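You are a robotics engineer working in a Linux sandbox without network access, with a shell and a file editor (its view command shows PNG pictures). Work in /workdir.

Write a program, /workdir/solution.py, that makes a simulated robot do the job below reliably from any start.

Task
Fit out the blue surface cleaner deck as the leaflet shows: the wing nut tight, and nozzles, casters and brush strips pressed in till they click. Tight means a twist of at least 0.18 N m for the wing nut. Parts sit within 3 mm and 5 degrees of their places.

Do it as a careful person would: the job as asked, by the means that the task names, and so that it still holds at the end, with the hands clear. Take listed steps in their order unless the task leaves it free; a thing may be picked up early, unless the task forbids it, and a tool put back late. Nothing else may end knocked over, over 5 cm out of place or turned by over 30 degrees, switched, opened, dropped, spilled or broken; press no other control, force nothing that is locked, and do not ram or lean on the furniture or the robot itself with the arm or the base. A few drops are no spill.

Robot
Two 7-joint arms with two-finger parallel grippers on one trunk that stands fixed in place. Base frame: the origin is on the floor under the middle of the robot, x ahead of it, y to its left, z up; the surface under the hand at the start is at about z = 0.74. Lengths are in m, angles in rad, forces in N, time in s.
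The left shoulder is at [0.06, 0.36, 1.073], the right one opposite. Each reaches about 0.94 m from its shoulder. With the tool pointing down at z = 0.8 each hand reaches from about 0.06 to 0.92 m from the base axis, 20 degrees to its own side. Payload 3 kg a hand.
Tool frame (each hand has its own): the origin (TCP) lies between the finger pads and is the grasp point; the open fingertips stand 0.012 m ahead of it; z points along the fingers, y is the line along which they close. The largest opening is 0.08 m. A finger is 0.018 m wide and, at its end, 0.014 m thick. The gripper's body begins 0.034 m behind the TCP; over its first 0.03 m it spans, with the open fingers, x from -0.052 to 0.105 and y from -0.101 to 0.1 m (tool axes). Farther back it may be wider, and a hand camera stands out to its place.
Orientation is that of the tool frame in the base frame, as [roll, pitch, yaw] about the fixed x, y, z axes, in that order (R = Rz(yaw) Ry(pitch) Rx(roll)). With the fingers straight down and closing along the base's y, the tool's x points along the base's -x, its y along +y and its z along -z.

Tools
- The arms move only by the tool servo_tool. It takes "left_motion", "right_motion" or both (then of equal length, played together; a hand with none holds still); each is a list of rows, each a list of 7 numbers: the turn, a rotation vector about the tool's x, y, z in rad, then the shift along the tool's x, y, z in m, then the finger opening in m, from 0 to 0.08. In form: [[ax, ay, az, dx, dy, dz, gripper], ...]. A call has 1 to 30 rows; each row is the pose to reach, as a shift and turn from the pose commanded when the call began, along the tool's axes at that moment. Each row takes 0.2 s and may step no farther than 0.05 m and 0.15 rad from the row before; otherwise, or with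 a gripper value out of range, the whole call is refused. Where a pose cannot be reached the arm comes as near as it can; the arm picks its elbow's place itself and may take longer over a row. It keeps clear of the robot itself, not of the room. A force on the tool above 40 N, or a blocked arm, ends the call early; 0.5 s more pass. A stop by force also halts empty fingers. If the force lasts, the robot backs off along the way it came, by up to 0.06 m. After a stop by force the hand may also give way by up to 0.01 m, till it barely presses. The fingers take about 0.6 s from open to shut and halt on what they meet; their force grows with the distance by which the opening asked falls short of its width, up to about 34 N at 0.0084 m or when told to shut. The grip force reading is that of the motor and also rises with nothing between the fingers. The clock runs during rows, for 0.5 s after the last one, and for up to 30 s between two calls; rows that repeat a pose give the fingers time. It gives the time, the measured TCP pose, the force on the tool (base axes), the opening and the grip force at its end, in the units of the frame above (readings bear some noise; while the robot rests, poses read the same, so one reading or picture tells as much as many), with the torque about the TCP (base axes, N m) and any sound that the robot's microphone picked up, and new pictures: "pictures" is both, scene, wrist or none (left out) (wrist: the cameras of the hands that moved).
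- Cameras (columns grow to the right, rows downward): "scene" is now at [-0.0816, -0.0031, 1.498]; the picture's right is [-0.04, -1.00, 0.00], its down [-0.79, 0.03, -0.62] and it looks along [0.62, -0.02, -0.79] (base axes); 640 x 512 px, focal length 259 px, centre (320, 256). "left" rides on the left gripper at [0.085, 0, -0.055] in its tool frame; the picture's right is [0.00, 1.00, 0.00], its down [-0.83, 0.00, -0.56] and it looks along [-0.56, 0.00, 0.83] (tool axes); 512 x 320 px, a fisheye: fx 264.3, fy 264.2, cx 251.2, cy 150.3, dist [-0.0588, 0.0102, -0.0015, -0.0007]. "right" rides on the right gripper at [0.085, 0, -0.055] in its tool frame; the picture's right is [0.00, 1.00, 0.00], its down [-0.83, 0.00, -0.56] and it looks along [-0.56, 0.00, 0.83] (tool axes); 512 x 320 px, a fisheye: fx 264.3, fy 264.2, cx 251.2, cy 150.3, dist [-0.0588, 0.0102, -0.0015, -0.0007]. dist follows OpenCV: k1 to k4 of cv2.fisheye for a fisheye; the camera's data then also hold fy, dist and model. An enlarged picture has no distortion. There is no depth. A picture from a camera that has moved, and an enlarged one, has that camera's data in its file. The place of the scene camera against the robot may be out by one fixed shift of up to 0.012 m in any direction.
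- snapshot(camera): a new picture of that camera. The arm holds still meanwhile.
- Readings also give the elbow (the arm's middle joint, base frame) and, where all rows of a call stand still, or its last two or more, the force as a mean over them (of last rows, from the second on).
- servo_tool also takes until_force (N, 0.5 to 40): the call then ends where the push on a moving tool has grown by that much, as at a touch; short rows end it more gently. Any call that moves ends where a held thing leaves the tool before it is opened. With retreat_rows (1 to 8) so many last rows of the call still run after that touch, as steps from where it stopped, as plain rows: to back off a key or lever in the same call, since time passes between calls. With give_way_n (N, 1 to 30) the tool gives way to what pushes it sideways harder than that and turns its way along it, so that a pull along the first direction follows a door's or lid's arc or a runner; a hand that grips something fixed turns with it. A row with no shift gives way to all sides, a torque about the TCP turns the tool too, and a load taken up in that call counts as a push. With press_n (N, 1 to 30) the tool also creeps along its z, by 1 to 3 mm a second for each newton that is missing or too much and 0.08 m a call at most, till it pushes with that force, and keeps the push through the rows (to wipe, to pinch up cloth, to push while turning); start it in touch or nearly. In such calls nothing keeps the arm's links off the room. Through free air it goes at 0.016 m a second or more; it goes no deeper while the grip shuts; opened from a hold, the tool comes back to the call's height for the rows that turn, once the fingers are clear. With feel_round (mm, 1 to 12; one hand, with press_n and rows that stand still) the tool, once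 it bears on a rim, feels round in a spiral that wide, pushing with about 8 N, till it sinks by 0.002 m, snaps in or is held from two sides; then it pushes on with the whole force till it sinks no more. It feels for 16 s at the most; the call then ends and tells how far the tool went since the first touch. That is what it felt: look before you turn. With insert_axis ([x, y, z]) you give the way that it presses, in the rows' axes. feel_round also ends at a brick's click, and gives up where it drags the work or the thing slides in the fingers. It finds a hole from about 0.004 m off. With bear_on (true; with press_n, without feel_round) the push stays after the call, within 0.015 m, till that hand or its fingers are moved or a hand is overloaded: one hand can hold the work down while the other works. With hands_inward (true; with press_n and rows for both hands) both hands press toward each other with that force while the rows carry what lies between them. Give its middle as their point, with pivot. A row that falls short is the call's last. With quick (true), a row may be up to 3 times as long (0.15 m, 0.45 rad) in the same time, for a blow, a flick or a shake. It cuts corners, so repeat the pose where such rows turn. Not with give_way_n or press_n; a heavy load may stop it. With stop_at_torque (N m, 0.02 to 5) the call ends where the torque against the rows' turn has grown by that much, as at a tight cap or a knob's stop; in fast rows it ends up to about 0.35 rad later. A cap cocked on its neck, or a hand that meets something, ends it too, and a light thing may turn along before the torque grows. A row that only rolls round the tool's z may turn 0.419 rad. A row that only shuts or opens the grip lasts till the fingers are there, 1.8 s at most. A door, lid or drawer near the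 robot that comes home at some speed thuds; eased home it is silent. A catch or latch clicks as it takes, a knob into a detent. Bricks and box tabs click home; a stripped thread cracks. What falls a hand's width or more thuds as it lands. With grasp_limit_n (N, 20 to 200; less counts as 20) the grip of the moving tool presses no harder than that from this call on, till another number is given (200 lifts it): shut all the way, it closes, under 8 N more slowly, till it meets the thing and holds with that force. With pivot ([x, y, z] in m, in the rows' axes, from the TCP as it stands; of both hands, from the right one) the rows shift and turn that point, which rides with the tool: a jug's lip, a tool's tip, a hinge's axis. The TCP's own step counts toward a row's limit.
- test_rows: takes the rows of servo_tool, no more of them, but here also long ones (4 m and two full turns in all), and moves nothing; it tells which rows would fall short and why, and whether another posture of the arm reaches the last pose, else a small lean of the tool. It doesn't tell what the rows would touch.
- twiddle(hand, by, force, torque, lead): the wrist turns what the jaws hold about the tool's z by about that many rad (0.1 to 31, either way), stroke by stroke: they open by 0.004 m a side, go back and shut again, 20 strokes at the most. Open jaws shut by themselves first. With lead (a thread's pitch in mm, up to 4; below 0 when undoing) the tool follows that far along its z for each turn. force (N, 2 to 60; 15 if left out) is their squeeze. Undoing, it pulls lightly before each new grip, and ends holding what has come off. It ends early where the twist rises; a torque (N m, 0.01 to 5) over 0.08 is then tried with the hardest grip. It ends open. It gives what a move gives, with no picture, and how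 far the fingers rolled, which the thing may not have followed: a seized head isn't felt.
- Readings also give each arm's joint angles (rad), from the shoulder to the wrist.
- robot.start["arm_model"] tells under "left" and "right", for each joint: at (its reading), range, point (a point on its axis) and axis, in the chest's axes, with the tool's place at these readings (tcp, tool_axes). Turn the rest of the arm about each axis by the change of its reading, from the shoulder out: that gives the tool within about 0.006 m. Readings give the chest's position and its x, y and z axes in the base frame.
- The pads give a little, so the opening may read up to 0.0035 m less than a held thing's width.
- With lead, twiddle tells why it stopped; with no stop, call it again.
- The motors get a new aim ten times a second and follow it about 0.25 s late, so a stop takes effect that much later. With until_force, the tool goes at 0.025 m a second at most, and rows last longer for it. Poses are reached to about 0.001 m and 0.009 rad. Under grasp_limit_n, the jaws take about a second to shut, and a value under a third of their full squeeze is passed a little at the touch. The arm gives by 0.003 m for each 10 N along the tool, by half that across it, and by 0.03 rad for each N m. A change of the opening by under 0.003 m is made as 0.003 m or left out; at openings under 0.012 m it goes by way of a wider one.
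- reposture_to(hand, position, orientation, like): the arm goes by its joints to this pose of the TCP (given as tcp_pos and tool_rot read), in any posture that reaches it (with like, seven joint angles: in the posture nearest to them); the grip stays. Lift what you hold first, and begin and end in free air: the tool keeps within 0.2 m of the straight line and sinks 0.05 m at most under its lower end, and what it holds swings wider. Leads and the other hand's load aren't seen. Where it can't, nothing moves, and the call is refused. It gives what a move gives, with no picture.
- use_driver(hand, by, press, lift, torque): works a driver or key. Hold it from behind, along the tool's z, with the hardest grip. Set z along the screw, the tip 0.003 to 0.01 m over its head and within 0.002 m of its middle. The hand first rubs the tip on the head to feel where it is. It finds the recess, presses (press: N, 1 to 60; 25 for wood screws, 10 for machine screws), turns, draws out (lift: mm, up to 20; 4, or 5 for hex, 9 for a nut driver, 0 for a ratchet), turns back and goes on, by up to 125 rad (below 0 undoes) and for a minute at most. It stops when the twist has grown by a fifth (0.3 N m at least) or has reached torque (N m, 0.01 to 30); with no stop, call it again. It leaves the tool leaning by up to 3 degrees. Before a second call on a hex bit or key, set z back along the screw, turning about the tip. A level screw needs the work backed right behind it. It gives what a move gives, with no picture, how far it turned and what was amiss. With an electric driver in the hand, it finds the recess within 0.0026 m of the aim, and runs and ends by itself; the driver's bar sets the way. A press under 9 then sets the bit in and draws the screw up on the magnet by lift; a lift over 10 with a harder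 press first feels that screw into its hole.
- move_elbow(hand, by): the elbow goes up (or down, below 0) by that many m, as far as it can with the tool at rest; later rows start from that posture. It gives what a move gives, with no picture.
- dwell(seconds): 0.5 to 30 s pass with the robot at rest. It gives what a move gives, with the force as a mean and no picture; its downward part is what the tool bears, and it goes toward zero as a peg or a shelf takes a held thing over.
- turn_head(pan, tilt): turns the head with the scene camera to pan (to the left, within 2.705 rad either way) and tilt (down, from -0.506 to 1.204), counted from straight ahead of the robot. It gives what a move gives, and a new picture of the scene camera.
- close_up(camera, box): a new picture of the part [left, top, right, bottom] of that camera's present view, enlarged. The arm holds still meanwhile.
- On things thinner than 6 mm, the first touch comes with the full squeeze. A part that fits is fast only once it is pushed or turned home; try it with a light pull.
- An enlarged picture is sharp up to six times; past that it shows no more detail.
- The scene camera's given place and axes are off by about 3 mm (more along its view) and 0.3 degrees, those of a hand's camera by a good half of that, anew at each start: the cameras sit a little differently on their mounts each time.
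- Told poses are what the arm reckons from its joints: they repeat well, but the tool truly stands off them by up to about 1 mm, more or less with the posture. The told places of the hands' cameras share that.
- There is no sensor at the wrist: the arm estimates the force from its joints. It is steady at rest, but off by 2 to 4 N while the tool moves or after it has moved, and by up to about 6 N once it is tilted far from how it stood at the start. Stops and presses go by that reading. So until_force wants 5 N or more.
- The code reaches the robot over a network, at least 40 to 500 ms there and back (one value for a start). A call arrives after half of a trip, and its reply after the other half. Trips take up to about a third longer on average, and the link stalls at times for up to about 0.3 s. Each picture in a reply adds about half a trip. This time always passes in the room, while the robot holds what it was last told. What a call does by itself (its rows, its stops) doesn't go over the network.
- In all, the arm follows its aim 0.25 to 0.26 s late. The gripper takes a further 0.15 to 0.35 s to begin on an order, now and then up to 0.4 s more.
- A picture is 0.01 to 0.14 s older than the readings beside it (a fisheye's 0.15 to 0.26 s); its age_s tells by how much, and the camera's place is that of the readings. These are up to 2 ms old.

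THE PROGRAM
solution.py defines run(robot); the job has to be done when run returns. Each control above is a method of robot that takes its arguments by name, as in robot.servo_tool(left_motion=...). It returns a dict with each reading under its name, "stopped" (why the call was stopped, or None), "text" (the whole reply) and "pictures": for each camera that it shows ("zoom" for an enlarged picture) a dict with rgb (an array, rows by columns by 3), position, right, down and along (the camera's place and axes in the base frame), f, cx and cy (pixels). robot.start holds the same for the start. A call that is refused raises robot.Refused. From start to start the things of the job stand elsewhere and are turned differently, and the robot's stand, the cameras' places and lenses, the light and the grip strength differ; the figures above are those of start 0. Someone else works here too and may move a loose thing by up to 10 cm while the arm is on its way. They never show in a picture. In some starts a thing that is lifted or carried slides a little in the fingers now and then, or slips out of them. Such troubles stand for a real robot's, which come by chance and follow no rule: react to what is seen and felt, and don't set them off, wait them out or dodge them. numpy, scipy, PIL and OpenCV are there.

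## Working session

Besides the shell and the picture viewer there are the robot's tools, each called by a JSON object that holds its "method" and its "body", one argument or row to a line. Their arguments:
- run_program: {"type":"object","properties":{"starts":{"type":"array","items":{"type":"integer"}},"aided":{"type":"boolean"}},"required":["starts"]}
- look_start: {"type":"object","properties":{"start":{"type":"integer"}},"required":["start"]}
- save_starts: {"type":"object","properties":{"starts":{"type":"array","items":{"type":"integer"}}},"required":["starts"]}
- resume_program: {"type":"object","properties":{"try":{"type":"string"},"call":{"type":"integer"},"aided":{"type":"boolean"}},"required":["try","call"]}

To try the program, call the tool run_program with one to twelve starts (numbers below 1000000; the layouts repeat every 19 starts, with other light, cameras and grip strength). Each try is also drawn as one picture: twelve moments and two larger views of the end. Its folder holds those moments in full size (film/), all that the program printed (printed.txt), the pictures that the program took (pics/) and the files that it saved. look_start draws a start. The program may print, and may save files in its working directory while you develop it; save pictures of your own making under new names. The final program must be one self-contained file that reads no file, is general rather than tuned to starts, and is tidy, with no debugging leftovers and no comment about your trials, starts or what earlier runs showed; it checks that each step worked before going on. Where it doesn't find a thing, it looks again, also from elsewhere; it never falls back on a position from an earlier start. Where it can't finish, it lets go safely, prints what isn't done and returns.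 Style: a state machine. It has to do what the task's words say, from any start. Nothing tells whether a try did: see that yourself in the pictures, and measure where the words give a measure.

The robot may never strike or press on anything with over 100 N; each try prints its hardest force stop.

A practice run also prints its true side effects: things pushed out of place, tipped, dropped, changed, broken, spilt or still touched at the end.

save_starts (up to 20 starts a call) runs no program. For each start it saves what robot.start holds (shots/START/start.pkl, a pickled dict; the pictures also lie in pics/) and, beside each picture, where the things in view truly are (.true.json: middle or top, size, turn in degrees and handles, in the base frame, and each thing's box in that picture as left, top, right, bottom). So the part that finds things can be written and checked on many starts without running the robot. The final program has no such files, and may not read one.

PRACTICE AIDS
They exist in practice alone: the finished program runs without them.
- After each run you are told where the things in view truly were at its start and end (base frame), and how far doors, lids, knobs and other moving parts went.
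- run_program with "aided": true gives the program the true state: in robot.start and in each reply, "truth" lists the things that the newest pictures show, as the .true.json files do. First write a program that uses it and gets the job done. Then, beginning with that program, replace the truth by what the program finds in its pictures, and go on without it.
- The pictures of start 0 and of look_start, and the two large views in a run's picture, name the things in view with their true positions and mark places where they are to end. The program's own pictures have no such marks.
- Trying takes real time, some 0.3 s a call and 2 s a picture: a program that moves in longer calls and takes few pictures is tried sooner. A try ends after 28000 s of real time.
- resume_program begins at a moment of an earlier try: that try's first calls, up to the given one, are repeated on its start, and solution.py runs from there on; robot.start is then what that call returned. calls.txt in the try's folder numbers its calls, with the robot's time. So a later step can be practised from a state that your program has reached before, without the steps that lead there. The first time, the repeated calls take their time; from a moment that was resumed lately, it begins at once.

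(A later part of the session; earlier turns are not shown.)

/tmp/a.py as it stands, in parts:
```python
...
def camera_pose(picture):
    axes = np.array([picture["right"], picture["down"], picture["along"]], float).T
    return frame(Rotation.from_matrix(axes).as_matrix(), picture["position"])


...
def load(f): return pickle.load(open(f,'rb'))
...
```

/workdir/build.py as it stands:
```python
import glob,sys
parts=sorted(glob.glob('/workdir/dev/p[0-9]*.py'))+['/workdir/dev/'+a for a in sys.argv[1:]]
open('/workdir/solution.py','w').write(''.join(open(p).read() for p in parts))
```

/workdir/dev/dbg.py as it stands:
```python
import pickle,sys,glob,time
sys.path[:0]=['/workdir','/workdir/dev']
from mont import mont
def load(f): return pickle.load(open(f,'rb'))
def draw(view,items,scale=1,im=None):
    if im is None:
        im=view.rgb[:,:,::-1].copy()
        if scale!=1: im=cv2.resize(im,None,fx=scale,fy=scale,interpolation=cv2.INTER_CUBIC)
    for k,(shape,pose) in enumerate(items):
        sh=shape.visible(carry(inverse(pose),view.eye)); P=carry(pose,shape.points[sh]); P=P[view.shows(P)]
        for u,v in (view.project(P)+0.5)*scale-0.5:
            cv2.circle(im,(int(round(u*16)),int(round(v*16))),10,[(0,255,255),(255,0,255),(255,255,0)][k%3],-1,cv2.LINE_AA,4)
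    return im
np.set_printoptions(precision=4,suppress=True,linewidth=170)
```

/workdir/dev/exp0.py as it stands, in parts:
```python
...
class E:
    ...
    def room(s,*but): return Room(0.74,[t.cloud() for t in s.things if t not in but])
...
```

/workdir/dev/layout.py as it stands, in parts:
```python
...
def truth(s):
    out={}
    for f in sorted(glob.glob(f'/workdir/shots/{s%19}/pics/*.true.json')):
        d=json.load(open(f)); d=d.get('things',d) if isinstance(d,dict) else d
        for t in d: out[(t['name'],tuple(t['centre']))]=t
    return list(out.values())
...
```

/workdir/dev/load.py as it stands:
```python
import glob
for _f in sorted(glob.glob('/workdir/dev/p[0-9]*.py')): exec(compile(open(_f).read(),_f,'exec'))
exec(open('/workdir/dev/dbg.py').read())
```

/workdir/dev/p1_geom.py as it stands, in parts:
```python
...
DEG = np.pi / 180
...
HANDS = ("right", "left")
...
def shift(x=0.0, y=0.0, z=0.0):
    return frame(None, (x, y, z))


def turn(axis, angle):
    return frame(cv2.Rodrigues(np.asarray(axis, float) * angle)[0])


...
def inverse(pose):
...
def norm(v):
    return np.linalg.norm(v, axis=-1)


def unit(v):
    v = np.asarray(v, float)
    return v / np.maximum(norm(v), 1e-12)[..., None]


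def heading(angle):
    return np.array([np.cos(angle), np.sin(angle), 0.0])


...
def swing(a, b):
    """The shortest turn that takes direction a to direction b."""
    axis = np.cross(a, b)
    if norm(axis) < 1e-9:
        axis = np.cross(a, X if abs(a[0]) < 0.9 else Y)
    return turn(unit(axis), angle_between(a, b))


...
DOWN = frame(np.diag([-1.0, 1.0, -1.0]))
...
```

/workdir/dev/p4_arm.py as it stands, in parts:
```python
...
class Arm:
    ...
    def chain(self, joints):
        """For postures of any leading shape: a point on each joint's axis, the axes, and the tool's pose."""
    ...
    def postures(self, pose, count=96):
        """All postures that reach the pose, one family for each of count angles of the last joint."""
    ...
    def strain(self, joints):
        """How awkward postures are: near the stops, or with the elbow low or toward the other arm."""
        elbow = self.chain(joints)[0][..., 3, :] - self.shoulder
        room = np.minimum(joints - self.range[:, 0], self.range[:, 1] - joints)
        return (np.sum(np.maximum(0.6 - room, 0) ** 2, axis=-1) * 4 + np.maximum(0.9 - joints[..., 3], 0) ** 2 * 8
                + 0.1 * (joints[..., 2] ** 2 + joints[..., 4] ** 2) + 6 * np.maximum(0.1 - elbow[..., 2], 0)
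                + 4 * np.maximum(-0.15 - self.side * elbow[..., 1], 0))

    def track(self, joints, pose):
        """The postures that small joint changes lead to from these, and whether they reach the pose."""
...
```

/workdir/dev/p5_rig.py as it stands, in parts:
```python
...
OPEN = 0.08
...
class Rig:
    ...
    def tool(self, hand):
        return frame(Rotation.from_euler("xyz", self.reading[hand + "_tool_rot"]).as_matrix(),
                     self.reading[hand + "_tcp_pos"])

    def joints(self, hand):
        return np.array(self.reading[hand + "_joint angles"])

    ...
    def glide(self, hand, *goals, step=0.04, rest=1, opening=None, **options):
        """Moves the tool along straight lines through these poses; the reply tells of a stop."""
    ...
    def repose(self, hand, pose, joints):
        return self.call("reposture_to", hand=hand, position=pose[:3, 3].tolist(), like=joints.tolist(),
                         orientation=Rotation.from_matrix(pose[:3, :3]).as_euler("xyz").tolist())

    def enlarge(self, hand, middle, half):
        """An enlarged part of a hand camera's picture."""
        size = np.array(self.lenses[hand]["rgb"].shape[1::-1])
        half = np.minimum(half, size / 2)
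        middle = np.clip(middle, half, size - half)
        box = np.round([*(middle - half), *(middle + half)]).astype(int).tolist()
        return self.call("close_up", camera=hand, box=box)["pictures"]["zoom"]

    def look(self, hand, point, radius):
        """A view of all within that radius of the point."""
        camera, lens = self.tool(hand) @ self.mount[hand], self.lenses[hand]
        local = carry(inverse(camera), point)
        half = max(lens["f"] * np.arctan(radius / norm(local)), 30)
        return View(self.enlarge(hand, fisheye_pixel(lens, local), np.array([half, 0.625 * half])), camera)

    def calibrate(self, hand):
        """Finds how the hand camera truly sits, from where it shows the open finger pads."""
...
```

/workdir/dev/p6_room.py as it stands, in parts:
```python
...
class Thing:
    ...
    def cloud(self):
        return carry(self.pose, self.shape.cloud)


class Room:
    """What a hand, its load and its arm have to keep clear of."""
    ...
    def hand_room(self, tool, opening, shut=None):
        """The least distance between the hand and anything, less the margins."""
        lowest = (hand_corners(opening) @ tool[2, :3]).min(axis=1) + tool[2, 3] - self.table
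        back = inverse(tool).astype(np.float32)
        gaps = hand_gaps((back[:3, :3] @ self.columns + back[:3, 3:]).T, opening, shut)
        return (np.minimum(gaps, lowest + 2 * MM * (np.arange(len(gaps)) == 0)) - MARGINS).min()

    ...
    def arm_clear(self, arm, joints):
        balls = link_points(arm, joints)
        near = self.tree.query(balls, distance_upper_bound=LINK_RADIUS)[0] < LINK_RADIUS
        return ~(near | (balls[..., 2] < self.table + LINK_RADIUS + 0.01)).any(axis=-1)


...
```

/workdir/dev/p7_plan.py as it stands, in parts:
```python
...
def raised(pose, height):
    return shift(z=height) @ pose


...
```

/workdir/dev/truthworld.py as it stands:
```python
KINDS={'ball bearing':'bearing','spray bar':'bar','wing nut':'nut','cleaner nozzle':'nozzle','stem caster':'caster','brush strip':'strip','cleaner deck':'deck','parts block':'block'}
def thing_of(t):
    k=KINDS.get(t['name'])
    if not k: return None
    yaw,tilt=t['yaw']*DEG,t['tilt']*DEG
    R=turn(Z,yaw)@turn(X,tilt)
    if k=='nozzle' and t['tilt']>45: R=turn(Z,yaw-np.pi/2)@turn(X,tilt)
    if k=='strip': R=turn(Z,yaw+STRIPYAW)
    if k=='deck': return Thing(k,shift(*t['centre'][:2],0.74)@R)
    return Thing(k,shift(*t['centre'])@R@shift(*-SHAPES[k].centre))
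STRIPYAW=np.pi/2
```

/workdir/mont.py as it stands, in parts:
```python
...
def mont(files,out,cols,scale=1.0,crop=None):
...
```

```bash
cd /workdir; cat > dev/exp2.py <<'EOF'

import pickle,time,json
np.set_printoptions(precision=4,suppress=True,linewidth=170)
def run(robot):
    rig=Rig(robot); truth={}; shots=[]
    def note(r):
        for t in r.get('truth') or []: truth.setdefault((t['name'],tuple(t['centre'])),t)
    note(robot.start)
    call=rig.call
    def logged(c,**k):
        r=call(c,**k); note(r); return r
    rig.call=logged
    def keep(name,pic,pose):
        shots.append(dict(name=name,rgb=pic['rgb'],f=pic['f'],cx=pic['cx'],cy=pic['cy'],pose=pose,tool={h:rig.tool(h) for h in HANDS},q={h:rig.joints(h) for h in HANDS}))
    def go(h,T):
        a=rig.arms[h]; Q=a.postures(T); q=Q[(a.strain(Q)+.05*((Q-rig.joints(h))**2).sum(1)).argmin()]; reach(h,T,q)
    def reach(h,T,q):
        try: rig.repose(h,T,q)
        except robot.Refused as e:
            print('refused',h,rig.joints(h),q); m=(rig.joints(h)+q)/2; rig.repose(h,rig.arms[h].chain(m)[2],m); rig.repose(h,T,q)
    def park(h): go(h,shift(0.38,0.55*rig.arms[h].side,1.08)@DOWN)
    def aim(h,p,eye):
        a=rig.arms[h]; best=None
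        for k in range(12):
            cam=shift(*eye)@swing(-Z,unit(p-eye))@turn(Z,k*30*DEG)@DOWN; T=cam@inverse(rig.mount[h]); Q=a.postures(T)
            if len(Q):
                c=a.strain(Q)+.05*((Q-rig.joints(h))**2).sum(1)
                if best is None or c.min()<best[0]: best=(c.min(),T,Q[c.argmin()],k)
        if best is None: print('no aim',h,eye); return False
        print(h,'aim',eye,'cost %.2f'%best[0],best[3],best[2]); reach(h,best[1],best[2]); return True
    for h in HANDS: print('cal %.2f'%rig.calibrate(h).score)
    for h in HANDS: park(h)
    r=rig.call('turn_head',pan=0,tilt=0.87); pic=r['pictures']['scene']; keep('scene',pic,camera_pose(pic))
    for k,box in enumerate(([150,130,490,402],[200,160,370,296],[310,160,480,296])):
        pic=rig.call('close_up',camera='scene',box=box)['pictures']['zoom']; keep('scene%d'%k,pic,camera_pose(pic))
    D=np.array([t for t in truth.values() if t['name']=='cleaner deck'][0]['centre']); D[2]=.74
    for h,stations in (('right',[(-.13,-.3),(.17,-.3),(.03,-.45),(.08,0)]),('left',[(-.12,.1),(0,.34)])):
        for k,(dx,dy) in enumerate(stations):
            p=D+[dx,dy,0]
            if not aim(h,p,p+[0,0,.42]): continue
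            pic=rig.enlarge(h,np.array([251,150]),np.array([165,103])); keep('%s%d'%(h,k),pic,rig.tool(h)@rig.mount[h])
            for t in list(truth.values()):
                c=np.array(t['centre'])
                if t['name'] not in('cleaner deck','parts block','brush strip') and norm((c-p)[:2])<.2 and not t.get('done'):
                    t['done']=1; v=rig.look(h,c,.12 if 'bar' in t['name'] else .055); keep('zoom '+t['name'],dict(rgb=v.rgb,f=v.f,cx=v.middle[0]+.5,cy=v.middle[1]+.5),v.pose)
        park(h)
    pickle.dump(dict(shots=shots,truth=list(truth.values()),mount=rig.mount),open('survey.pkl','wb')); print('clock',rig.reading['clock'])
EOF
python build.py exp2.py
```

```text
(no output)
```

{"method": "run_program", "body": {
  "starts": [190],
  "aided": true
}}

```text
start 190: the program ran to its end; ended at 25 s after 35 calls; force stops 0; side effects: none; picture: runs/022_start190/film.png
truly, at the start (base frame, m): ball bearing middle [0.351, -0.113, 0.744], turned 126.0 degrees; spray bar middle [0.569, -0.439, 0.749], turned 0.0 degrees; wing nut middle [0.401, -0.32, 0.747], turned -104.0 degrees; cleaner nozzle middle [0.668, -0.521, 0.75], turned 29.0 degrees; cleaner nozzle middle [0.345, -0.249, 0.75], turned 151.0 degrees; stem caster middle [0.699, -0.168, 0.753], turned 82.0 degrees; stem caster middle [0.401, -0.412, 0.753], turned -102.0 degrees; stem caster middle [0.564, -0.251, 0.753], turned -111.0 degrees; stem caster middle [0.536, -0.506, 0.753], turned -33.0 degrees; brush strip middle [0.415, 0.113, 0.758], turned -3.0 degrees; brush strip middle [0.514, 0.182, 0.758], turned -3.0 degrees; brush strip middle [0.51, 0.238, 0.758], turned 0.0 degrees; brush strip middle [0.526, 0.368, 0.758], turned -3.0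 degrees; cleaner deck middle [0.515, -0.07, 0.79], turned -90.0 degrees; parts block middle [0.545, -0.325, 0.751], turned -90.0 degrees; leaflet middle [0.853, -0.018, 0.873], turned -85.0 degrees
truly, at the end (base frame, m): ball bearing middle [0.351, -0.113, 0.744], turned 126.0 degrees; spray bar middle [0.569, -0.439, 0.749], turned 0.0 degrees; wing nut middle [0.401, -0.32, 0.747], turned -104.0 degrees; cleaner nozzle middle [0.668, -0.521, 0.75], turned 29.0 degrees; cleaner nozzle middle [0.345, -0.249, 0.75], turned 151.0 degrees; stem caster middle [0.699, -0.168, 0.753], turned 82.0 degrees; stem caster middle [0.401, -0.412, 0.753], turned -102.0 degrees; stem caster middle [0.564, -0.251, 0.753], turned -111.0 degrees; stem caster middle [0.536, -0.506, 0.753], turned -33.0 degrees; brush strip middle [0.415, 0.113, 0.758], turned -3.0 degrees; brush strip middle [0.514, 0.182, 0.758], turned -3.0 degrees; brush strip middle [0.51, 0.238, 0.758], turned 0.0 degrees; brush strip middle [0.526, 0.368, 0.758], turned -3.0 degrees; pressure knob middle [0.54, 0.63, 0.825], turned -90.0 degrees; new piston middle [0.48, 0.465, 0.772], turned -90.0 degrees; piston collar middle [0.48, 0.465, 0.747], turned -90.0 degrees
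cal 0.98
cal 0.98
right aim [ 0.385 -0.37   1.16 ] cost 0.04 10 [ 0.0784 -0.211   0.0674  2.2972 -0.2007  1.6176 -0.3335]
right aim [ 0.685 -0.37   1.16 ] cost 0.12 11 [ 0.1473  0.5694  0.0493  1.2801 -0.4712  1.701  -0.8155]
right aim [ 0.545 -0.52   1.16 ] cost 0.04 9 [-0.0889  0.3949 -0.1834  1.524  -0.0904  1.8068 -0.2732]
right aim [ 0.595 -0.07   1.16 ] cost 0.08 0 [ 0.6981  0.4993  0.0011  1.3911 -0.4502  1.655  -0.8155]
left aim [0.395 0.03  1.16 ] cost 0.15 6 [ 0.7544  0.1647  0.23    1.852  -0.3528  1.6483 -0.5142]
left aim [0.515 0.27  1.16 ] cost 0.02 7 [ 0.4296  0.1247 -0.0295  1.9041 -0.3443  1.6101 -0.5745]
clock 25.3
```

```bash
cd /workdir; cat > dev/sv.py <<'EOF'
exec(open('/workdir/dev/load.py').read())
exec(open('/workdir/dev/truthworld.py').read())
def survey(n):
    return load(sorted(glob.glob(f'/workdir/runs/*_start{n}/survey.pkl'))[-1])
def bgr(s): return np.ascontiguousarray(s['rgb'][:,:,::-1])
EOF
python -c "
exec(open('dev/sv.py').read())
S=survey(190)
print([(s['name'],s['rgb'].shape,round(s['f']),round(s['cx']),round(s['cy'])) for s in S['shots']])
print([t for t in S['truth'] if t['name'] not in KINDS])
mont([bgr(s) for s in S['shots'] if not s['name'].startswith('zoom') and s['name']!='scene'],'v/a.png',3)
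"
```

```text
[('scene', (512, 640, 3), 240, 320, 256), ('scene0', (512, 640, 3), 452, 320, 237), ('scene1', (512, 640, 3), 904, 452, 361), ('scene2', (512, 640, 3), 904, 38, 361), ('right0', (512, 512, 3), 318, 256, 256), ('zoom spray bar', (512, 512, 3), 741, 572, -5), ('zoom wing nut', (512, 512, 3), 1903, 82, 65), ('zoom cleaner nozzle', (512, 512, 3), 1776, -304, 134), ('zoom stem caster', (512, 512, 3), 1884, 463, 280), ('right1', (512, 512, 3), 318, 256, 256), ('zoom cleaner nozzle', (512, 512, 3), 1822, 541, 887), ('zoom stem caster', (512, 512, 3), 1662, -431, 72), ('right2', (512, 512, 3), 318, 256, 256), ('zoom stem caster', (512, 512, 3), 1881, 181, 294), ('right3', (512, 512, 3), 318, 256, 256), ('zoom stem caster', (512, 512, 3), 1766, 723, 689), ('left0', (512, 512, 3), 318, 256, 256), ('zoom ball bearing', (512, 512, 3), 1906, 467, -416), ('left1', (512, 512, 3), 318, 256, 256), ('zoom new piston', (512, 512, 3), 1738, -61, 1104), ('zoom piston collar', (512, 512, 3), 1856, -57, 1104)]
[{'name': 'leaflet', 'centre': [0.853, -0.018, 0.873], 'size': [0.42, 0.193, 0.265], 'yaw': -85.0, 'tilt': 0, 'foot_top_z': [0.74, 1.005]}, {'name': 'pressure knob', 'centre': [0.54, 0.63, 0.825], 'size': [0.041, 0.041, 0.066], 'yaw': -90.0, 'tilt': 0, 'foot_top_z': [0.792, 0.858]}, {'name': 'new piston', 'centre': [0.48, 0.465, 0.772], 'size': [0.017, 0.017, 0.064], 'yaw': -90.0, 'tilt': 0, 'foot_top_z': [0.74, 0.804], 'done': 1}, {'name': 'piston collar', 'centre': [0.48, 0.465, 0.747], 'size': [0.048, 0.048, 0.014], 'yaw': -90.0, 'tilt': 0, 'foot_top_z': [0.74, 0.754], 'done': 1}]
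```

View /workdir/v/a.png

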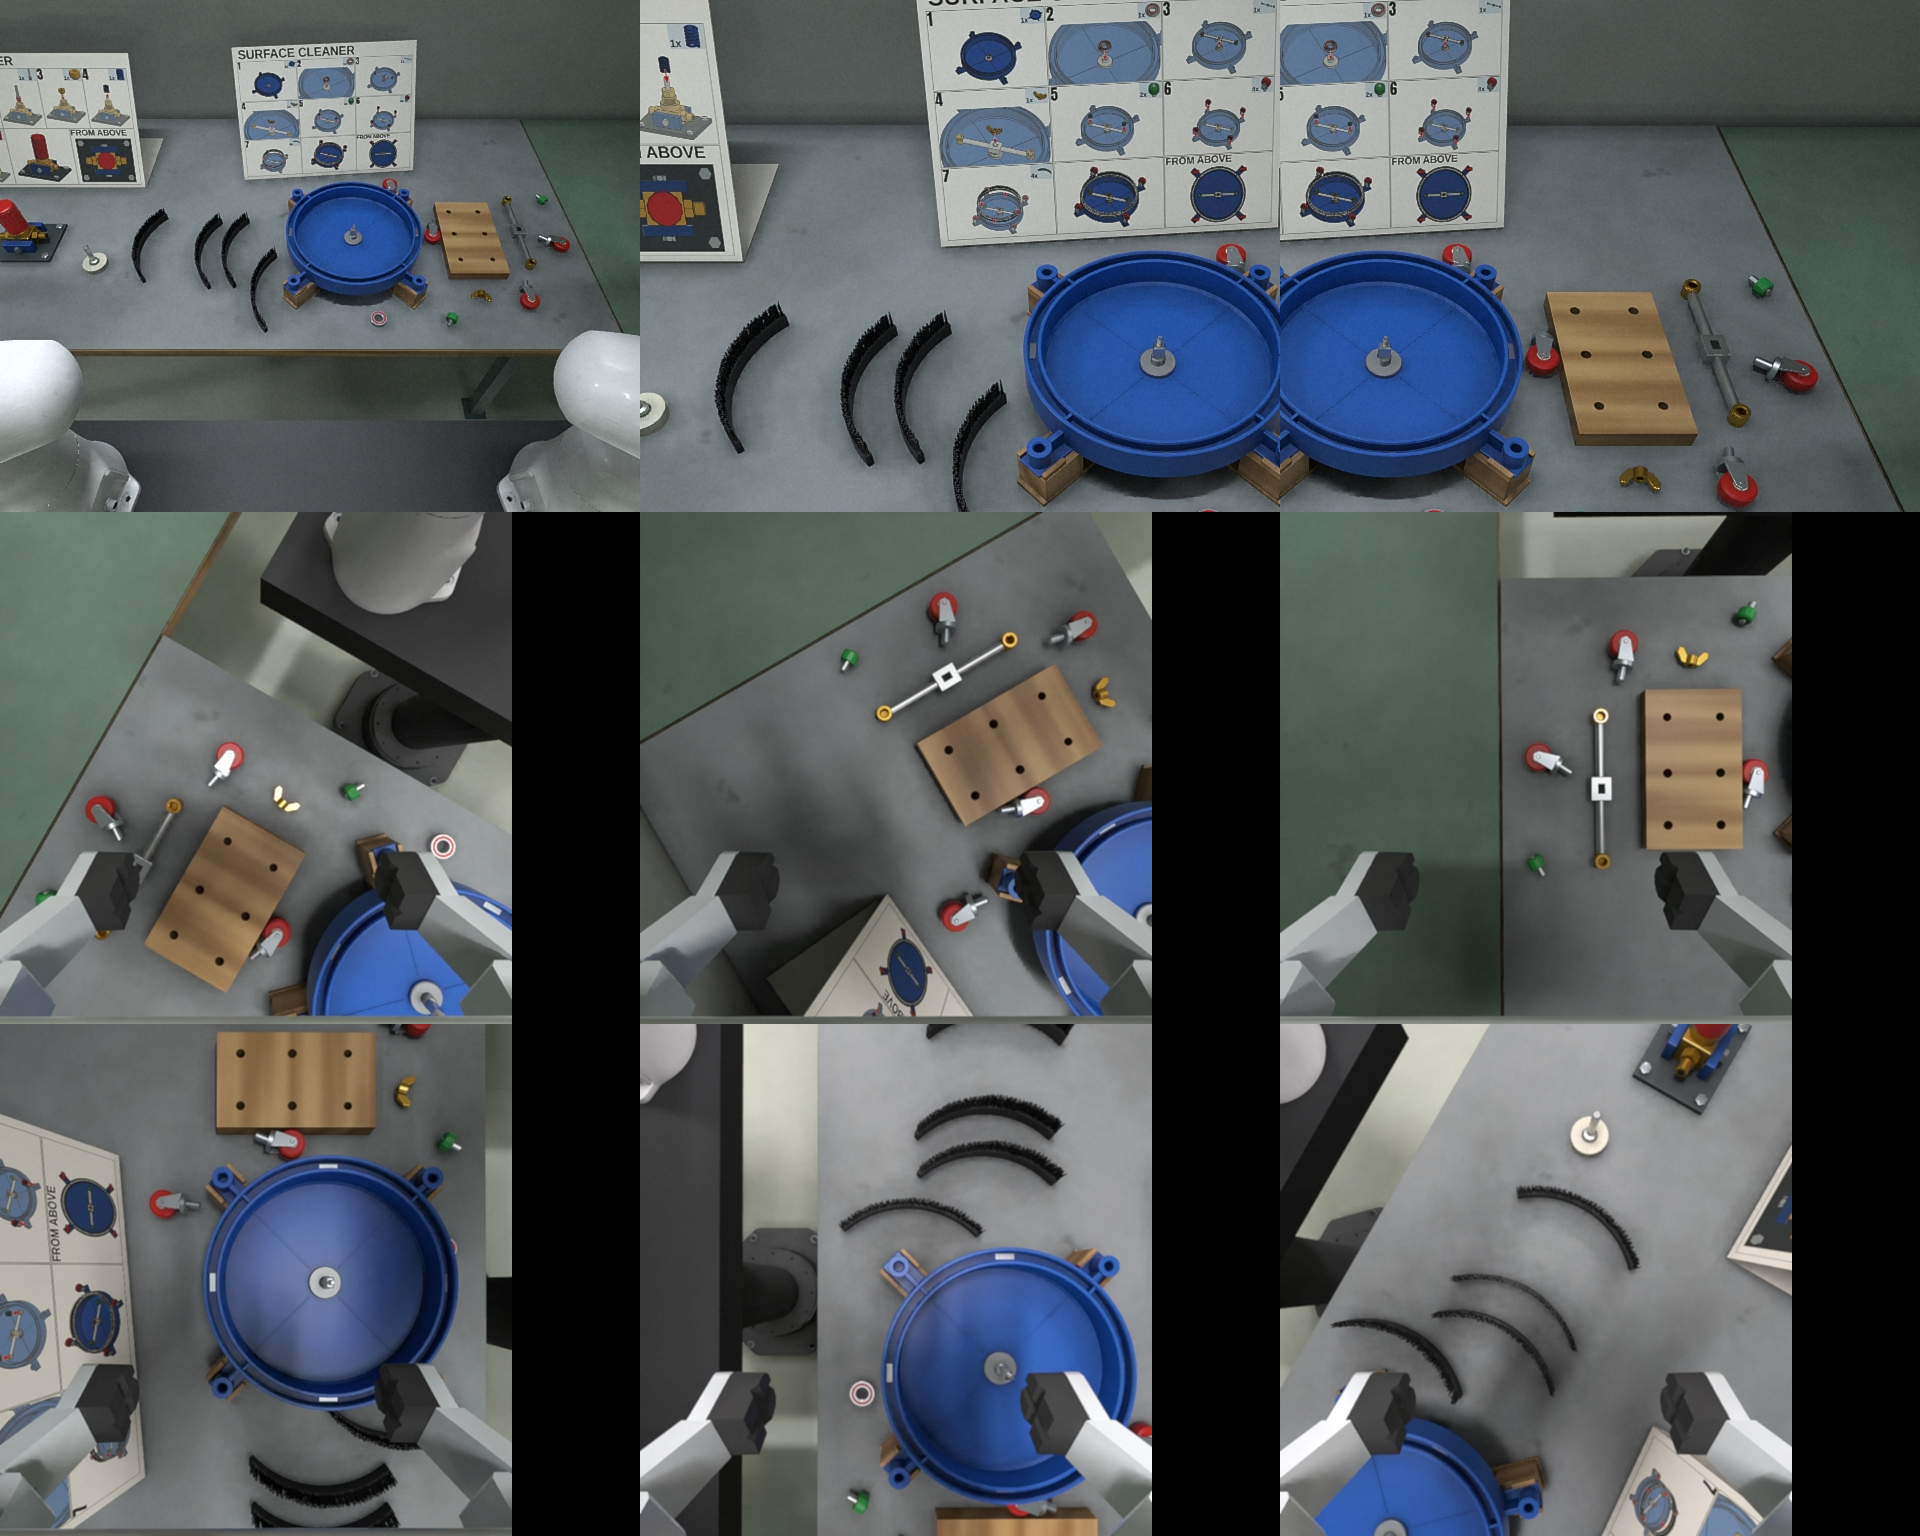

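```bash
cd /workdir; python - <<'EOF'
s=open('dev/exp2.py').read()
s=s.replace("""        print(h,'aim',eye,'cost %.2f'%best[0],best[3],best[2]); reach(h,best[1],best[2]); return True""",
"""        T,q=best[1:3]; up=max(0,.99-T[2,3]); q2,ok=a.track(q[None],raised(T,up)); reach(h,raised(T,up),q2[0])
        if up: rig.glide(h,T)
        return True""")
s=s.replace("""            if len(Q):
""","""            if len(Q) and room[0].hand_room(T,OPEN)>.012: Q=Q[room[0].arm_clear(a,Q)]
            else: continue
            if len(Q):
""")
s=s.replace("    def aim(h,p,eye):","    room=[Room(.74,[])]\n    def aim(h,p,eye):")
s=s.replace("    for h in HANDS: print('cal %.2f'%rig.calibrate(h).score)","    for h in HANDS: rig.calibrate(h)")
s=s.replace("""        park(h)
    pickle""","""        th=[t for t in map(thing_of,truth.values()) if t]
        for t in truth.values():
            if t['name']=='leaflet': th.append(Thing('leaflet',shift(*t['centre'][:2],.74)@turn(Z,(t['yaw']+90)*DEG)@shift(-.096)))
        room[0]=Room(.74,[t.cloud() for t in th])
        for a,r,z in ((180,.33,.14),(-90,.35,.14),(0,.27,.22)) if h=='right' else ((90,.35,.14),):
            p=D+heading(a*DEG)*.12
            if aim(h,p,D+heading(a*DEG)*r+z*Z):
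                v=rig.look(h,p,.12); keep('low%d'%a,dict(rgb=v.rgb,f=v.f,cx=v.middle[0]+.5,cy=v.middle[1]+.5),v.pose); T=rig.tool(h); rig.glide(h,raised(T,max(0,.99-T[2,3])))
        if h=='right': park(h)
    pickle""")
s=s.replace("; print('clock',rig.reading['clock'])","").replace("print('no aim',h,eye)","print('no aim',h,(eye-D).round(2))").replace("print('refused',h,rig.joints(h),q)","print('refused')")
s=s.replace("not in('cleaner deck','parts block','brush strip')","in('ball bearing','spray bar','wing nut','cleaner nozzle','stem caster')")
open('dev/exp2.py','w').write(s)
EOF
python build.py truthworld.py exp2.py
```

```text
(no output)
```

{"method": "run_program", "body": {
  "starts": [191,192,193,194,195,196,197,198,199],
  "aided": true
}}

```text
start 191: the program ran to its end; ended at 67 s after 44 calls; force stops 0; side effects: none; picture: runs/023_start191/film.png
truly, at the start (base frame, m): ball bearing middle [0.356, -0.334, 0.744], turned -69.0 degrees; spray bar middle [0.552, -0.438, 0.749], turned -160.0 degrees; wing nut middle [0.324, -0.455, 0.747], turned 77.0 degrees; cleaner nozzle middle [0.415, -0.423, 0.75], turned -177.0 degrees; cleaner nozzle middle [0.291, -0.288, 0.75], turned -30.0 degrees; stem caster middle [0.671, -0.199, 0.753], turned -35.0 degrees; stem caster middle [0.732, -0.295, 0.753], turned 112.0 degrees; stem caster middle [0.382, -0.189, 0.753], turned 91.0 degrees; stem caster middle [0.27, -0.182, 0.753], turned 23.0 degrees; brush strip middle [0.398, 0.415, 0.758], turned 1.0 degrees; brush strip middle [0.469, 0.21, 0.758], turned 176.0 degrees; brush strip middle [0.46, 0.288, 0.758], turned 0.0 degrees; brush strip middle [0.46, 0.338, 0.758], turned 0.0 degrees; parts block middle [0.495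, -0.275, 0.751], turned -90.0 degrees; leaflet middle [0.749, 0.08, 0.873], turned -99.0 degrees; cleaner deck middle [0.465, -0.02, 0.79], turned -90.0 degrees
truly, at the end (base frame, m): ball bearing middle [0.356, -0.334, 0.744], turned -69.0 degrees; spray bar middle [0.552, -0.438, 0.749], turned -160.0 degrees; wing nut middle [0.324, -0.455, 0.747], turned 77.0 degrees; cleaner nozzle middle [0.415, -0.423, 0.75], turned -177.0 degrees; cleaner nozzle middle [0.291, -0.288, 0.75], turned -30.0 degrees; stem caster middle [0.671, -0.199, 0.753], turned -35.0 degrees; stem caster middle [0.732, -0.295, 0.753], turned 112.0 degrees; stem caster middle [0.382, -0.189, 0.753], turned 91.0 degrees; stem caster middle [0.27, -0.182, 0.753], turned 23.0 degrees; brush strip middle [0.398, 0.415, 0.758], turned 1.0 degrees; brush strip middle [0.469, 0.21, 0.758], turned 176.0 degrees; brush strip middle [0.46, 0.288, 0.758], turned 0.0 degrees; brush strip middle [0.46, 0.338, 0.758], turned 0.0 degrees; cleaner deck middle [0.465, -0.02, 0.79], turned -90.0 degrees; leaflet middle [0.749, 0.08, 0.873], turned -99.0 degrees; new piston middle [0.43, 0.515, 0.772], turned -90.0 degrees
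no aim right [0.27 0.   0.22]

start 192: the program ran to its end; ended at 59 s after 48 calls; force stops 0; side effects: none; picture: runs/023_start192/film.png
truly, at the start (base frame, m): ball bearing middle [0.383, -0.469, 0.744], turned -155.0 degrees; spray bar middle [0.606, -0.514, 0.749], turned -3.0 degrees; wing nut middle [0.455, -0.545, 0.747], turned -137.0 degrees; cleaner nozzle middle [0.341, -0.197, 0.75], turned -36.0 degrees; cleaner nozzle middle [0.606, -0.57, 0.75], turned 116.0 degrees; stem caster middle [0.54, -0.286, 0.753], turned 82.0 degrees; stem caster middle [0.696, -0.258, 0.753], turned 163.0 degrees; stem caster middle [0.34, -0.332, 0.753], turned -123.0 degrees; stem caster middle [0.7, -0.351, 0.753], turned -60.0 degrees; brush strip middle [0.442, 0.067, 0.758], turned 8.0 degrees; brush strip middle [0.51, 0.138, 0.758], turned 0.0 degrees; brush strip middle [0.534, 0.214, 0.758], turned -1.0 degrees; brush strip middle [0.46, 0.295, 0.758], turned -165.0 degrees; cleaner deck middle [0.515, -0.12, 0.79], turned -90.0 degrees; parts block middle [0.545, -0.375, 0.751], turned -90.0 degrees; leaflet middle [0.856, -0.022, 0.873], turned -93.0 degrees
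truly, at the end (base frame, m): ball bearing middle [0.383, -0.469, 0.744], turned -155.0 degrees; spray bar middle [0.606, -0.514, 0.749], turned -3.0 degrees; wing nut middle [0.455, -0.545, 0.747], turned -137.0 degrees; cleaner nozzle middle [0.341, -0.197, 0.75], turned -36.0 degrees; cleaner nozzle middle [0.606, -0.57, 0.75], turned 116.0 degrees; stem caster middle [0.54, -0.286, 0.753], turned 82.0 degrees; stem caster middle [0.696, -0.258, 0.753], turned 163.0 degrees; stem caster middle [0.34, -0.332, 0.753], turned -123.0 degrees; stem caster middle [0.7, -0.351, 0.753], turned -60.0 degrees; brush strip middle [0.442, 0.067, 0.758], turned 8.0 degrees; brush strip middle [0.51, 0.138, 0.758], turned 0.0 degrees; brush strip middle [0.534, 0.214, 0.758], turned -1.0 degrees; brush strip middle [0.46, 0.295, 0.758], turned -165.0 degrees; cleaner deck middle [0.515, -0.12, 0.79], turned -90.0 degrees; new piston middle [0.48, 0.415, 0.772], turned -90.0 degrees; piston collar middle [0.48, 0.415, 0.747], turned -90.0 degrees

start 193: the program ran to its end; ended at 50 s after 48 calls; force stops 0; side effects: none; picture: runs/023_start193/film.png
truly, at the start (base frame, m): ball bearing middle [0.733, -0.293, 0.744], turned -24.0 degrees; spray bar middle [0.58, -0.495, 0.749], turned 0.0 degrees; wing nut middle [0.453, -0.435, 0.747], turned 105.0 degrees; cleaner nozzle middle [0.475, -0.378, 0.75], turned -148.0 degrees; cleaner nozzle middle [0.502, -0.449, 0.75], turned 41.0 degrees; stem caster middle [0.456, -0.296, 0.753], turned -1.0 degrees; stem caster middle [0.411, -0.316, 0.753], turned 157.0 degrees; stem caster middle [0.381, -0.425, 0.753], turned -135.0 degrees; stem caster middle [0.495, -0.558, 0.753], turned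 154.0 degrees; brush strip middle [0.557, 0.061, 0.758], turned -4.0 degrees; brush strip middle [0.544, 0.131, 0.758], turned 1.0 degrees; brush strip middle [0.59, 0.203, 0.758], turned 6.0 degrees; brush strip middle [0.483, 0.307, 0.758], turned -163.0 degrees; cleaner deck middle [0.565, -0.12, 0.79], turned -90.0 degrees; parts block middle [0.595, -0.375, 0.751], turned -90.0 degrees; new piston middle [0.53, 0.415, 0.772], turned -90.0 degrees
truly, at the end (base frame, m): ball bearing middle [0.733, -0.293, 0.744], turned -24.0 degrees; spray bar middle [0.58, -0.495, 0.749], turned 0.0 degrees; wing nut middle [0.453, -0.435, 0.747], turned 105.0 degrees; cleaner nozzle middle [0.475, -0.378, 0.75], turned -148.0 degrees; cleaner nozzle middle [0.502, -0.449, 0.75], turned 41.0 degrees; stem caster middle [0.456, -0.296, 0.753], turned -1.0 degrees; stem caster middle [0.411, -0.316, 0.753], turned 157.0 degrees; stem caster middle [0.381, -0.425, 0.753], turned -135.0 degrees; stem caster middle [0.495, -0.558, 0.753], turned 154.0 degrees; brush strip middle [0.557, 0.061, 0.758], turned -4.0 degrees; brush strip middle [0.544, 0.131, 0.758], turned 1.0 degrees; brush strip middle [0.59, 0.203, 0.758], turned 6.0 degrees; brush strip middle [0.483, 0.307, 0.758], turned -163.0 degrees; cleaner deck middle [0.565, -0.12, 0.79], turned -90.0 degrees; new piston middle [0.53, 0.415, 0.772], turned -90.0 degrees; piston collar middle [0.53, 0.415, 0.747], turned -90.0 degrees

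start 194: the program ran to its end; ended at 53 s after 44 calls; force stops 0; side effects: none; picture: runs/023_start194/film.png
truly, at the start (base frame, m): ball bearing middle [0.555, -0.495, 0.744], turned 97.0 degrees; spray bar middle [0.73, -0.445, 0.749], turned 0.0 degrees; wing nut middle [0.584, -0.398, 0.747], turned 152.0 degrees; cleaner nozzle middle [0.525, -0.337, 0.75], turned -58.0 degrees; cleaner nozzle middle [0.518, -0.152, 0.75], turned -149.0 degrees; stem caster middle [0.922, -0.308, 0.753], turned 8.0 degrees; stem caster middle [0.539, -0.271, 0.753], turned 172.0 degrees; stem caster middle [0.713, -0.514, 0.753], turned 48.0 degrees; stem caster middle [0.736, -0.414, 0.753], turned -140.0 degrees; brush strip middle [0.661, 0.117, 0.758], turned -7.0 degrees; brush strip middle [0.71, 0.188, 0.758], turned 0.0 degrees; brush strip middle [0.667, 0.263, 0.758], turned 10.0 degrees; brush strip middle [0.753, 0.378, 0.758], turned -12.0 degrees; cleaner deck middle [0.715, -0.07, 0.79], turned -90.0 degrees; parts block middle [0.74, -0.325, 0.751], turned -101.0 degrees
truly, at the end (base frame, m): ball bearing middle [0.555, -0.495, 0.744], turned 97.0 degrees; spray bar middle [0.73, -0.445, 0.749], turned 0.0 degrees; wing nut middle [0.584, -0.398, 0.747], turned 152.0 degrees; cleaner nozzle middle [0.525, -0.337, 0.75], turned -58.0 degrees; cleaner nozzle middle [0.518, -0.152, 0.75], turned -149.0 degrees; stem caster middle [0.922, -0.308, 0.753], turned 8.0 degrees; stem caster middle [0.539, -0.271, 0.753], turned 172.0 degrees; stem caster middle [0.713, -0.514, 0.753], turned 48.0 degrees; stem caster middle [0.736, -0.414, 0.753], turned -140.0 degrees; brush strip middle [0.661, 0.117, 0.758], turned -7.0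 degrees; brush strip middle [0.71, 0.188, 0.758], turned 0.0 degrees; brush strip middle [0.667, 0.263, 0.758], turned 10.0 degrees; brush strip middle [0.753, 0.378, 0.758], turned -12.0 degrees; cleaner deck middle [0.715, -0.07, 0.79], turned -90.0 degrees; leaflet middle [1.011, 0.042, 0.873], turned -102.0 degrees; new piston middle [0.68, 0.465, 0.772], turned -90.0 degrees
no aim right [0.27 0.   0.22]

start 195: the program ran to its end; ended at 58 s after 44 calls; force stops 0; side effects: none; picture: runs/023_start195/film.png
truly, at the start (base frame, m): ball bearing middle [0.407, -0.548, 0.744], turned -68.0 degrees; spray bar middle [0.53, -0.495, 0.749], turned 0.0 degrees; wing nut middle [0.333, -0.282, 0.747], turned -13.0 degrees; cleaner nozzle middle [0.58, -0.456, 0.75], turned -47.0 degrees; cleaner nozzle middle [0.683, -0.524, 0.75], turned 132.0 degrees; stem caster middle [0.73, -0.363, 0.753], turned 75.0 degrees; stem caster middle [0.488, -0.559, 0.753], turned -25.0 degrees; stem caster middle [0.7, -0.442, 0.753], turned 104.0 degrees; stem caster middle [0.491, -0.293, 0.753], turned 91.0 degrees; brush strip middle [0.539, 0.058, 0.758], turned 1.0 degrees; brush strip middle [0.498, 0.125, 0.758], turned 2.0 degrees; brush strip middle [0.51, 0.188, 0.758], turned 0.0 degrees; brush strip middle [0.588, 0.28, 0.758], turned 178.0 degrees; leaflet middle [0.796, -0.069, 0.873], turned -88.0 degrees; cleaner deck middle [0.515, -0.12, 0.79], turned -90.0 degrees; parts block middle [0.545, -0.375, 0.751], turned -90.0 degrees
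truly, at the end (base frame, m): ball bearing middle [0.407, -0.548, 0.744], turned -68.0 degrees; spray bar middle [0.53, -0.495, 0.749], turned 0.0 degrees; wing nut middle [0.333, -0.282, 0.747], turned -13.0 degrees; cleaner nozzle middle [0.58, -0.456, 0.75], turned -47.0 degrees; cleaner nozzle middle [0.683, -0.524, 0.75], turned 132.0 degrees; stem caster middle [0.73, -0.363, 0.753], turned 75.0 degrees; stem caster middle [0.488, -0.559, 0.753], turned -25.0 degrees; stem caster middle [0.7, -0.442, 0.753], turned 104.0 degrees; stem caster middle [0.491, -0.293, 0.753], turned 91.0 degrees; brush strip middle [0.539, 0.058, 0.758], turned 1.0 degrees; brush strip middle [0.498, 0.125, 0.758], turned 2.0 degrees; brush strip middle [0.51, 0.188, 0.758], turned 0.0 degrees; brush strip middle [0.588, 0.28, 0.758], turned 178.0 degrees; cleaner deck middle [0.515, -0.12, 0.79], turned -90.0 degrees; new piston middle [0.48, 0.415, 0.772], turned -90.0 degrees; leaflet middle [0.796, -0.069, 0.873], turned -88.0 degrees
no aim right [0.27 0.   0.22]

start 196: the program ran to its end; ended at 60 s after 43 calls; force stops 0; side effects: none; picture: runs/023_start196/film.png
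truly, at the start (base frame, m): ball bearing middle [0.478, -0.12, 0.744], turned -83.0 degrees; spray bar middle [0.623, -0.471, 0.749], turned 62.0 degrees; wing nut middle [0.516, -0.214, 0.747], turned 178.0 degrees; cleaner nozzle middle [0.852, -0.247, 0.75], turned 119.0 degrees; cleaner nozzle middle [0.519, -0.364, 0.75], turned -137.0 degrees; stem caster middle [0.547, -0.307, 0.753], turned -81.0 degrees; stem caster middle [0.522, -0.434, 0.753], turned -11.0 degrees; stem caster middle [0.662, -0.353, 0.753], turned 85.0 degrees; stem caster middle [0.69, -0.197, 0.753], turned -123.0 degrees; brush strip middle [0.714, 0.161, 0.758], turned 2.0 degrees; brush strip middle [0.677, 0.232, 0.758], turned 3.0 degrees; brush strip middle [0.635, 0.31, 0.758], turned -1.0 degrees; brush strip middle [0.702, 0.407, 0.758], turned -168.0 degrees; parts block middle [0.695, -0.275, 0.751], turned -90.0 degrees; cleaner deck middle [0.665, -0.02, 0.79], turned -90.0 degrees
truly, at the end (base frame, m): ball bearing middle [0.478, -0.12, 0.744], turned -83.0 degrees; spray bar middle [0.623, -0.471, 0.749], turned 62.0 degrees; wing nut middle [0.516, -0.214, 0.747], turned 178.0 degrees; cleaner nozzle middle [0.852, -0.247, 0.75], turned 119.0 degrees; cleaner nozzle middle [0.519, -0.364, 0.75], turned -137.0 degrees; stem caster middle [0.547, -0.307, 0.753], turned -81.0 degrees; stem caster middle [0.522, -0.434, 0.753], turned -11.0 degrees; stem caster middle [0.662, -0.353, 0.753], turned 85.0 degrees; stem caster middle [0.69, -0.197, 0.753], turned -123.0 degrees; brush strip middle [0.714, 0.161, 0.758], turned 2.0 degrees; brush strip middle [0.677, 0.232, 0.758], turned 3.0 degrees; brush strip middle [0.635, 0.31, 0.758], turned -1.0 degrees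; brush strip middle [0.702, 0.407, 0.758], turned -168.0 degrees; cleaner deck middle [0.665, -0.02, 0.79], turned -90.0 degrees; leaflet middle [0.934, 0.084, 0.873], turned -91.0 degrees; new piston middle [0.63, 0.515, 0.772], turned -90.0 degrees
no aim right [0.27 0.   0.22]

start 197: the program ran to its end; ended at 62 s after 48 calls; force stops 0; side effects: none; picture: runs/023_start197/film.png
truly, at the start (base frame, m): ball bearing middle [0.581, -0.378, 0.744], turned -90.0 degrees; spray bar middle [0.402, -0.455, 0.749], turned -157.0 degrees; wing nut middle [0.304, -0.188, 0.747], turned 30.0 degrees; cleaner nozzle middle [0.635, -0.291, 0.75], turned 117.0 degrees; cleaner nozzle middle [0.299, -0.252, 0.75], turned -172.0 degrees; stem caster middle [0.337, -0.323, 0.753], turned -86.0 degrees; stem caster middle [0.391, -0.204, 0.753], turned -63.0 degrees; stem caster middle [0.651, -0.084, 0.753], turned 89.0 degrees; stem caster middle [0.653, -0.223, 0.753], turned -66.0 degrees; brush strip middle [0.368, 0.175, 0.758], turned -12.0 degrees; brush strip middle [0.47, 0.438, 0.758], turned -11.0 degrees; brush strip middle [0.355, 0.26, 0.758], turned -2.0 degrees; brush strip middle [0.435, 0.351, 0.758], turned -7.0 degrees; cleaner deck middle [0.465, -0.02, 0.79], turned -90.0 degrees; leaflet middle [0.817, 0.025, 0.873], turned -87.0 degrees; parts block middle [0.495, -0.275, 0.751], turned -90.0 degrees
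truly, at the end (base frame, m): ball bearing middle [0.581, -0.378, 0.744], turned -90.0 degrees; spray bar middle [0.402, -0.455, 0.749], turned -157.0 degrees; wing nut middle [0.304, -0.188, 0.747], turned 30.0 degrees; cleaner nozzle middle [0.635, -0.291, 0.75], turned 117.0 degrees; cleaner nozzle middle [0.299, -0.252, 0.75], turned -172.0 degrees; stem caster middle [0.337, -0.323, 0.753], turned -86.0 degrees; stem caster middle [0.391, -0.204, 0.753], turned -63.0 degrees; stem caster middle [0.651, -0.084, 0.753], turned 89.0 degrees; stem caster middle [0.653, -0.223, 0.753], turned -66.0 degrees; brush strip middle [0.368, 0.175, 0.758], turned -12.0 degrees; brush strip middle [0.47, 0.438, 0.758], turned -11.0 degrees; brush strip middle [0.355, 0.26, 0.758], turned -2.0 degrees; brush strip middle [0.435, 0.351, 0.758], turned -7.0 degrees; cleaner deck middle [0.465, -0.02, 0.79], turned -90.0 degrees; new piston middle [0.43, 0.515, 0.772], turned -90.0 degrees; piston collar middle [0.43, 0.515, 0.747], turned -90.0 degrees

start 198: the program ran to its end; ended at 48 s after 48 calls; force stops 0; side effects: none; picture: runs/023_start198/film.png
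truly, at the start (base frame, m): ball bearing middle [0.577, -0.212, 0.744], turned 34.0 degrees; spray bar middle [0.486, -0.471, 0.749], turned 150.0 degrees; wing nut middle [0.442, -0.1, 0.747], turned -35.0 degrees; cleaner nozzle middle [0.459, -0.257, 0.75], turned 42.0 degrees; cleaner nozzle middle [0.839, -0.403, 0.75], turned 74.0 degrees; stem caster middle [0.514, -0.36, 0.753], turned -179.0 degrees; stem caster middle [0.43, -0.372, 0.753], turned 88.0 degrees; stem caster middle [0.848, -0.305, 0.753], turned -32.0 degrees; stem caster middle [0.67, -0.433, 0.753], turned -85.0 degrees; brush strip middle [0.585, 0.128, 0.758], turned -3.0 degrees; brush strip middle [0.61, 0.188, 0.758], turned 0.0 degrees; brush strip middle [0.61, 0.238, 0.758], turned 0.0 degrees; brush strip middle [0.649, 0.36, 0.758], turned 0.0 degrees; cleaner deck middle [0.615, -0.07, 0.79], turned -90.0 degrees; parts block middle [0.645, -0.325, 0.751], turned -90.0 degrees
truly, at the end (base frame, m): ball bearing middle [0.577, -0.212, 0.744], turned 34.0 degrees; spray bar middle [0.486, -0.471, 0.749], turned 150.0 degrees; wing nut middle [0.442, -0.1, 0.747], turned -35.0 degrees; cleaner nozzle middle [0.459, -0.257, 0.75], turned 42.0 degrees; cleaner nozzle middle [0.839, -0.403, 0.75], turned 74.0 degrees; stem caster middle [0.514, -0.36, 0.753], turned -179.0 degrees; stem caster middle [0.43, -0.372, 0.753], turned 88.0 degrees; stem caster middle [0.848, -0.305, 0.753], turned -32.0 degrees; stem caster middle [0.67, -0.433, 0.753], turned -85.0 degrees; brush strip middle [0.585, 0.128, 0.758], turned -3.0 degrees; brush strip middle [0.61, 0.188, 0.758], turned 0.0 degrees; brush strip middle [0.61, 0.238, 0.758], turned 0.0 degrees; brush strip middle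 [0.649, 0.36, 0.758], turned 0.0 degrees; cleaner deck middle [0.615, -0.07, 0.79], turned -90.0 degrees; new piston middle [0.58, 0.465, 0.772], turned -90.0 degrees; piston collar middle [0.58, 0.465, 0.747], turned -90.0 degrees

start 199: the program ran to its end; ended at 52 s after 48 calls; force stops 0; side effects: none; picture: runs/023_start199/film.png
truly, at the start (base frame, m): ball bearing middle [0.331, -0.091, 0.744], turned 106.0 degrees; spray bar middle [0.56, -0.383, 0.749], turned -2.0 degrees; wing nut middle [0.405, -0.261, 0.747], turned 89.0 degrees; cleaner nozzle middle [0.361, -0.239, 0.75], turned -69.0 degrees; cleaner nozzle middle [0.705, -0.327, 0.75], turned 41.0 degrees; stem caster middle [0.391, -0.402, 0.753], turned 170.0 degrees; stem caster middle [0.499, -0.187, 0.753], turned -81.0 degrees; stem caster middle [0.689, -0.218, 0.753], turned 15.0 degrees; stem caster middle [0.424, -0.194, 0.753], turned 100.0 degrees; brush strip middle [0.559, 0.173, 0.758], turned 5.0 degrees; brush strip middle [0.51, 0.238, 0.758], turned 0.0 degrees; brush strip middle [0.527, 0.318, 0.758], turned -7.0 degrees; brush strip middle [0.475, 0.404, 0.758], turned -180.0 degrees; cleaner deck middle [0.515, -0.02, 0.79], turned -90.0 degrees; parts block middle [0.545, -0.275, 0.751], turned -90.0 degrees; leaflet middle [0.812, 0.056, 0.873], turned -90.0 degrees
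truly, at the end (base frame, m): ball bearing middle [0.331, -0.091, 0.744], turned 106.0 degrees; spray bar middle [0.56, -0.383, 0.749], turned -2.0 degrees; wing nut middle [0.405, -0.261, 0.747], turned 89.0 degrees; cleaner nozzle middle [0.361, -0.239, 0.75], turned -69.0 degrees; cleaner nozzle middle [0.705, -0.327, 0.75], turned 41.0 degrees; stem caster middle [0.391, -0.402, 0.753], turned 170.0 degrees; stem caster middle [0.499, -0.187, 0.753], turned -81.0 degrees; stem caster middle [0.689, -0.218, 0.753], turned 15.0 degrees; stem caster middle [0.424, -0.194, 0.753], turned 100.0 degrees; brush strip middle [0.559, 0.173, 0.758], turned 5.0 degrees; brush strip middle [0.51, 0.238, 0.758], turned 0.0 degrees; brush strip middle [0.527, 0.318, 0.758], turned -7.0 degrees; brush strip middle [0.475, 0.404, 0.758], turned -180.0 degrees; cleaner deck middle [0.515, -0.02, 0.79], turned -90.0 degrees; leaflet middle [0.812, 0.056, 0.873], turned -90.0 degrees; new piston middle [0.48, 0.515, 0.772], turned -90.0 degrees
```

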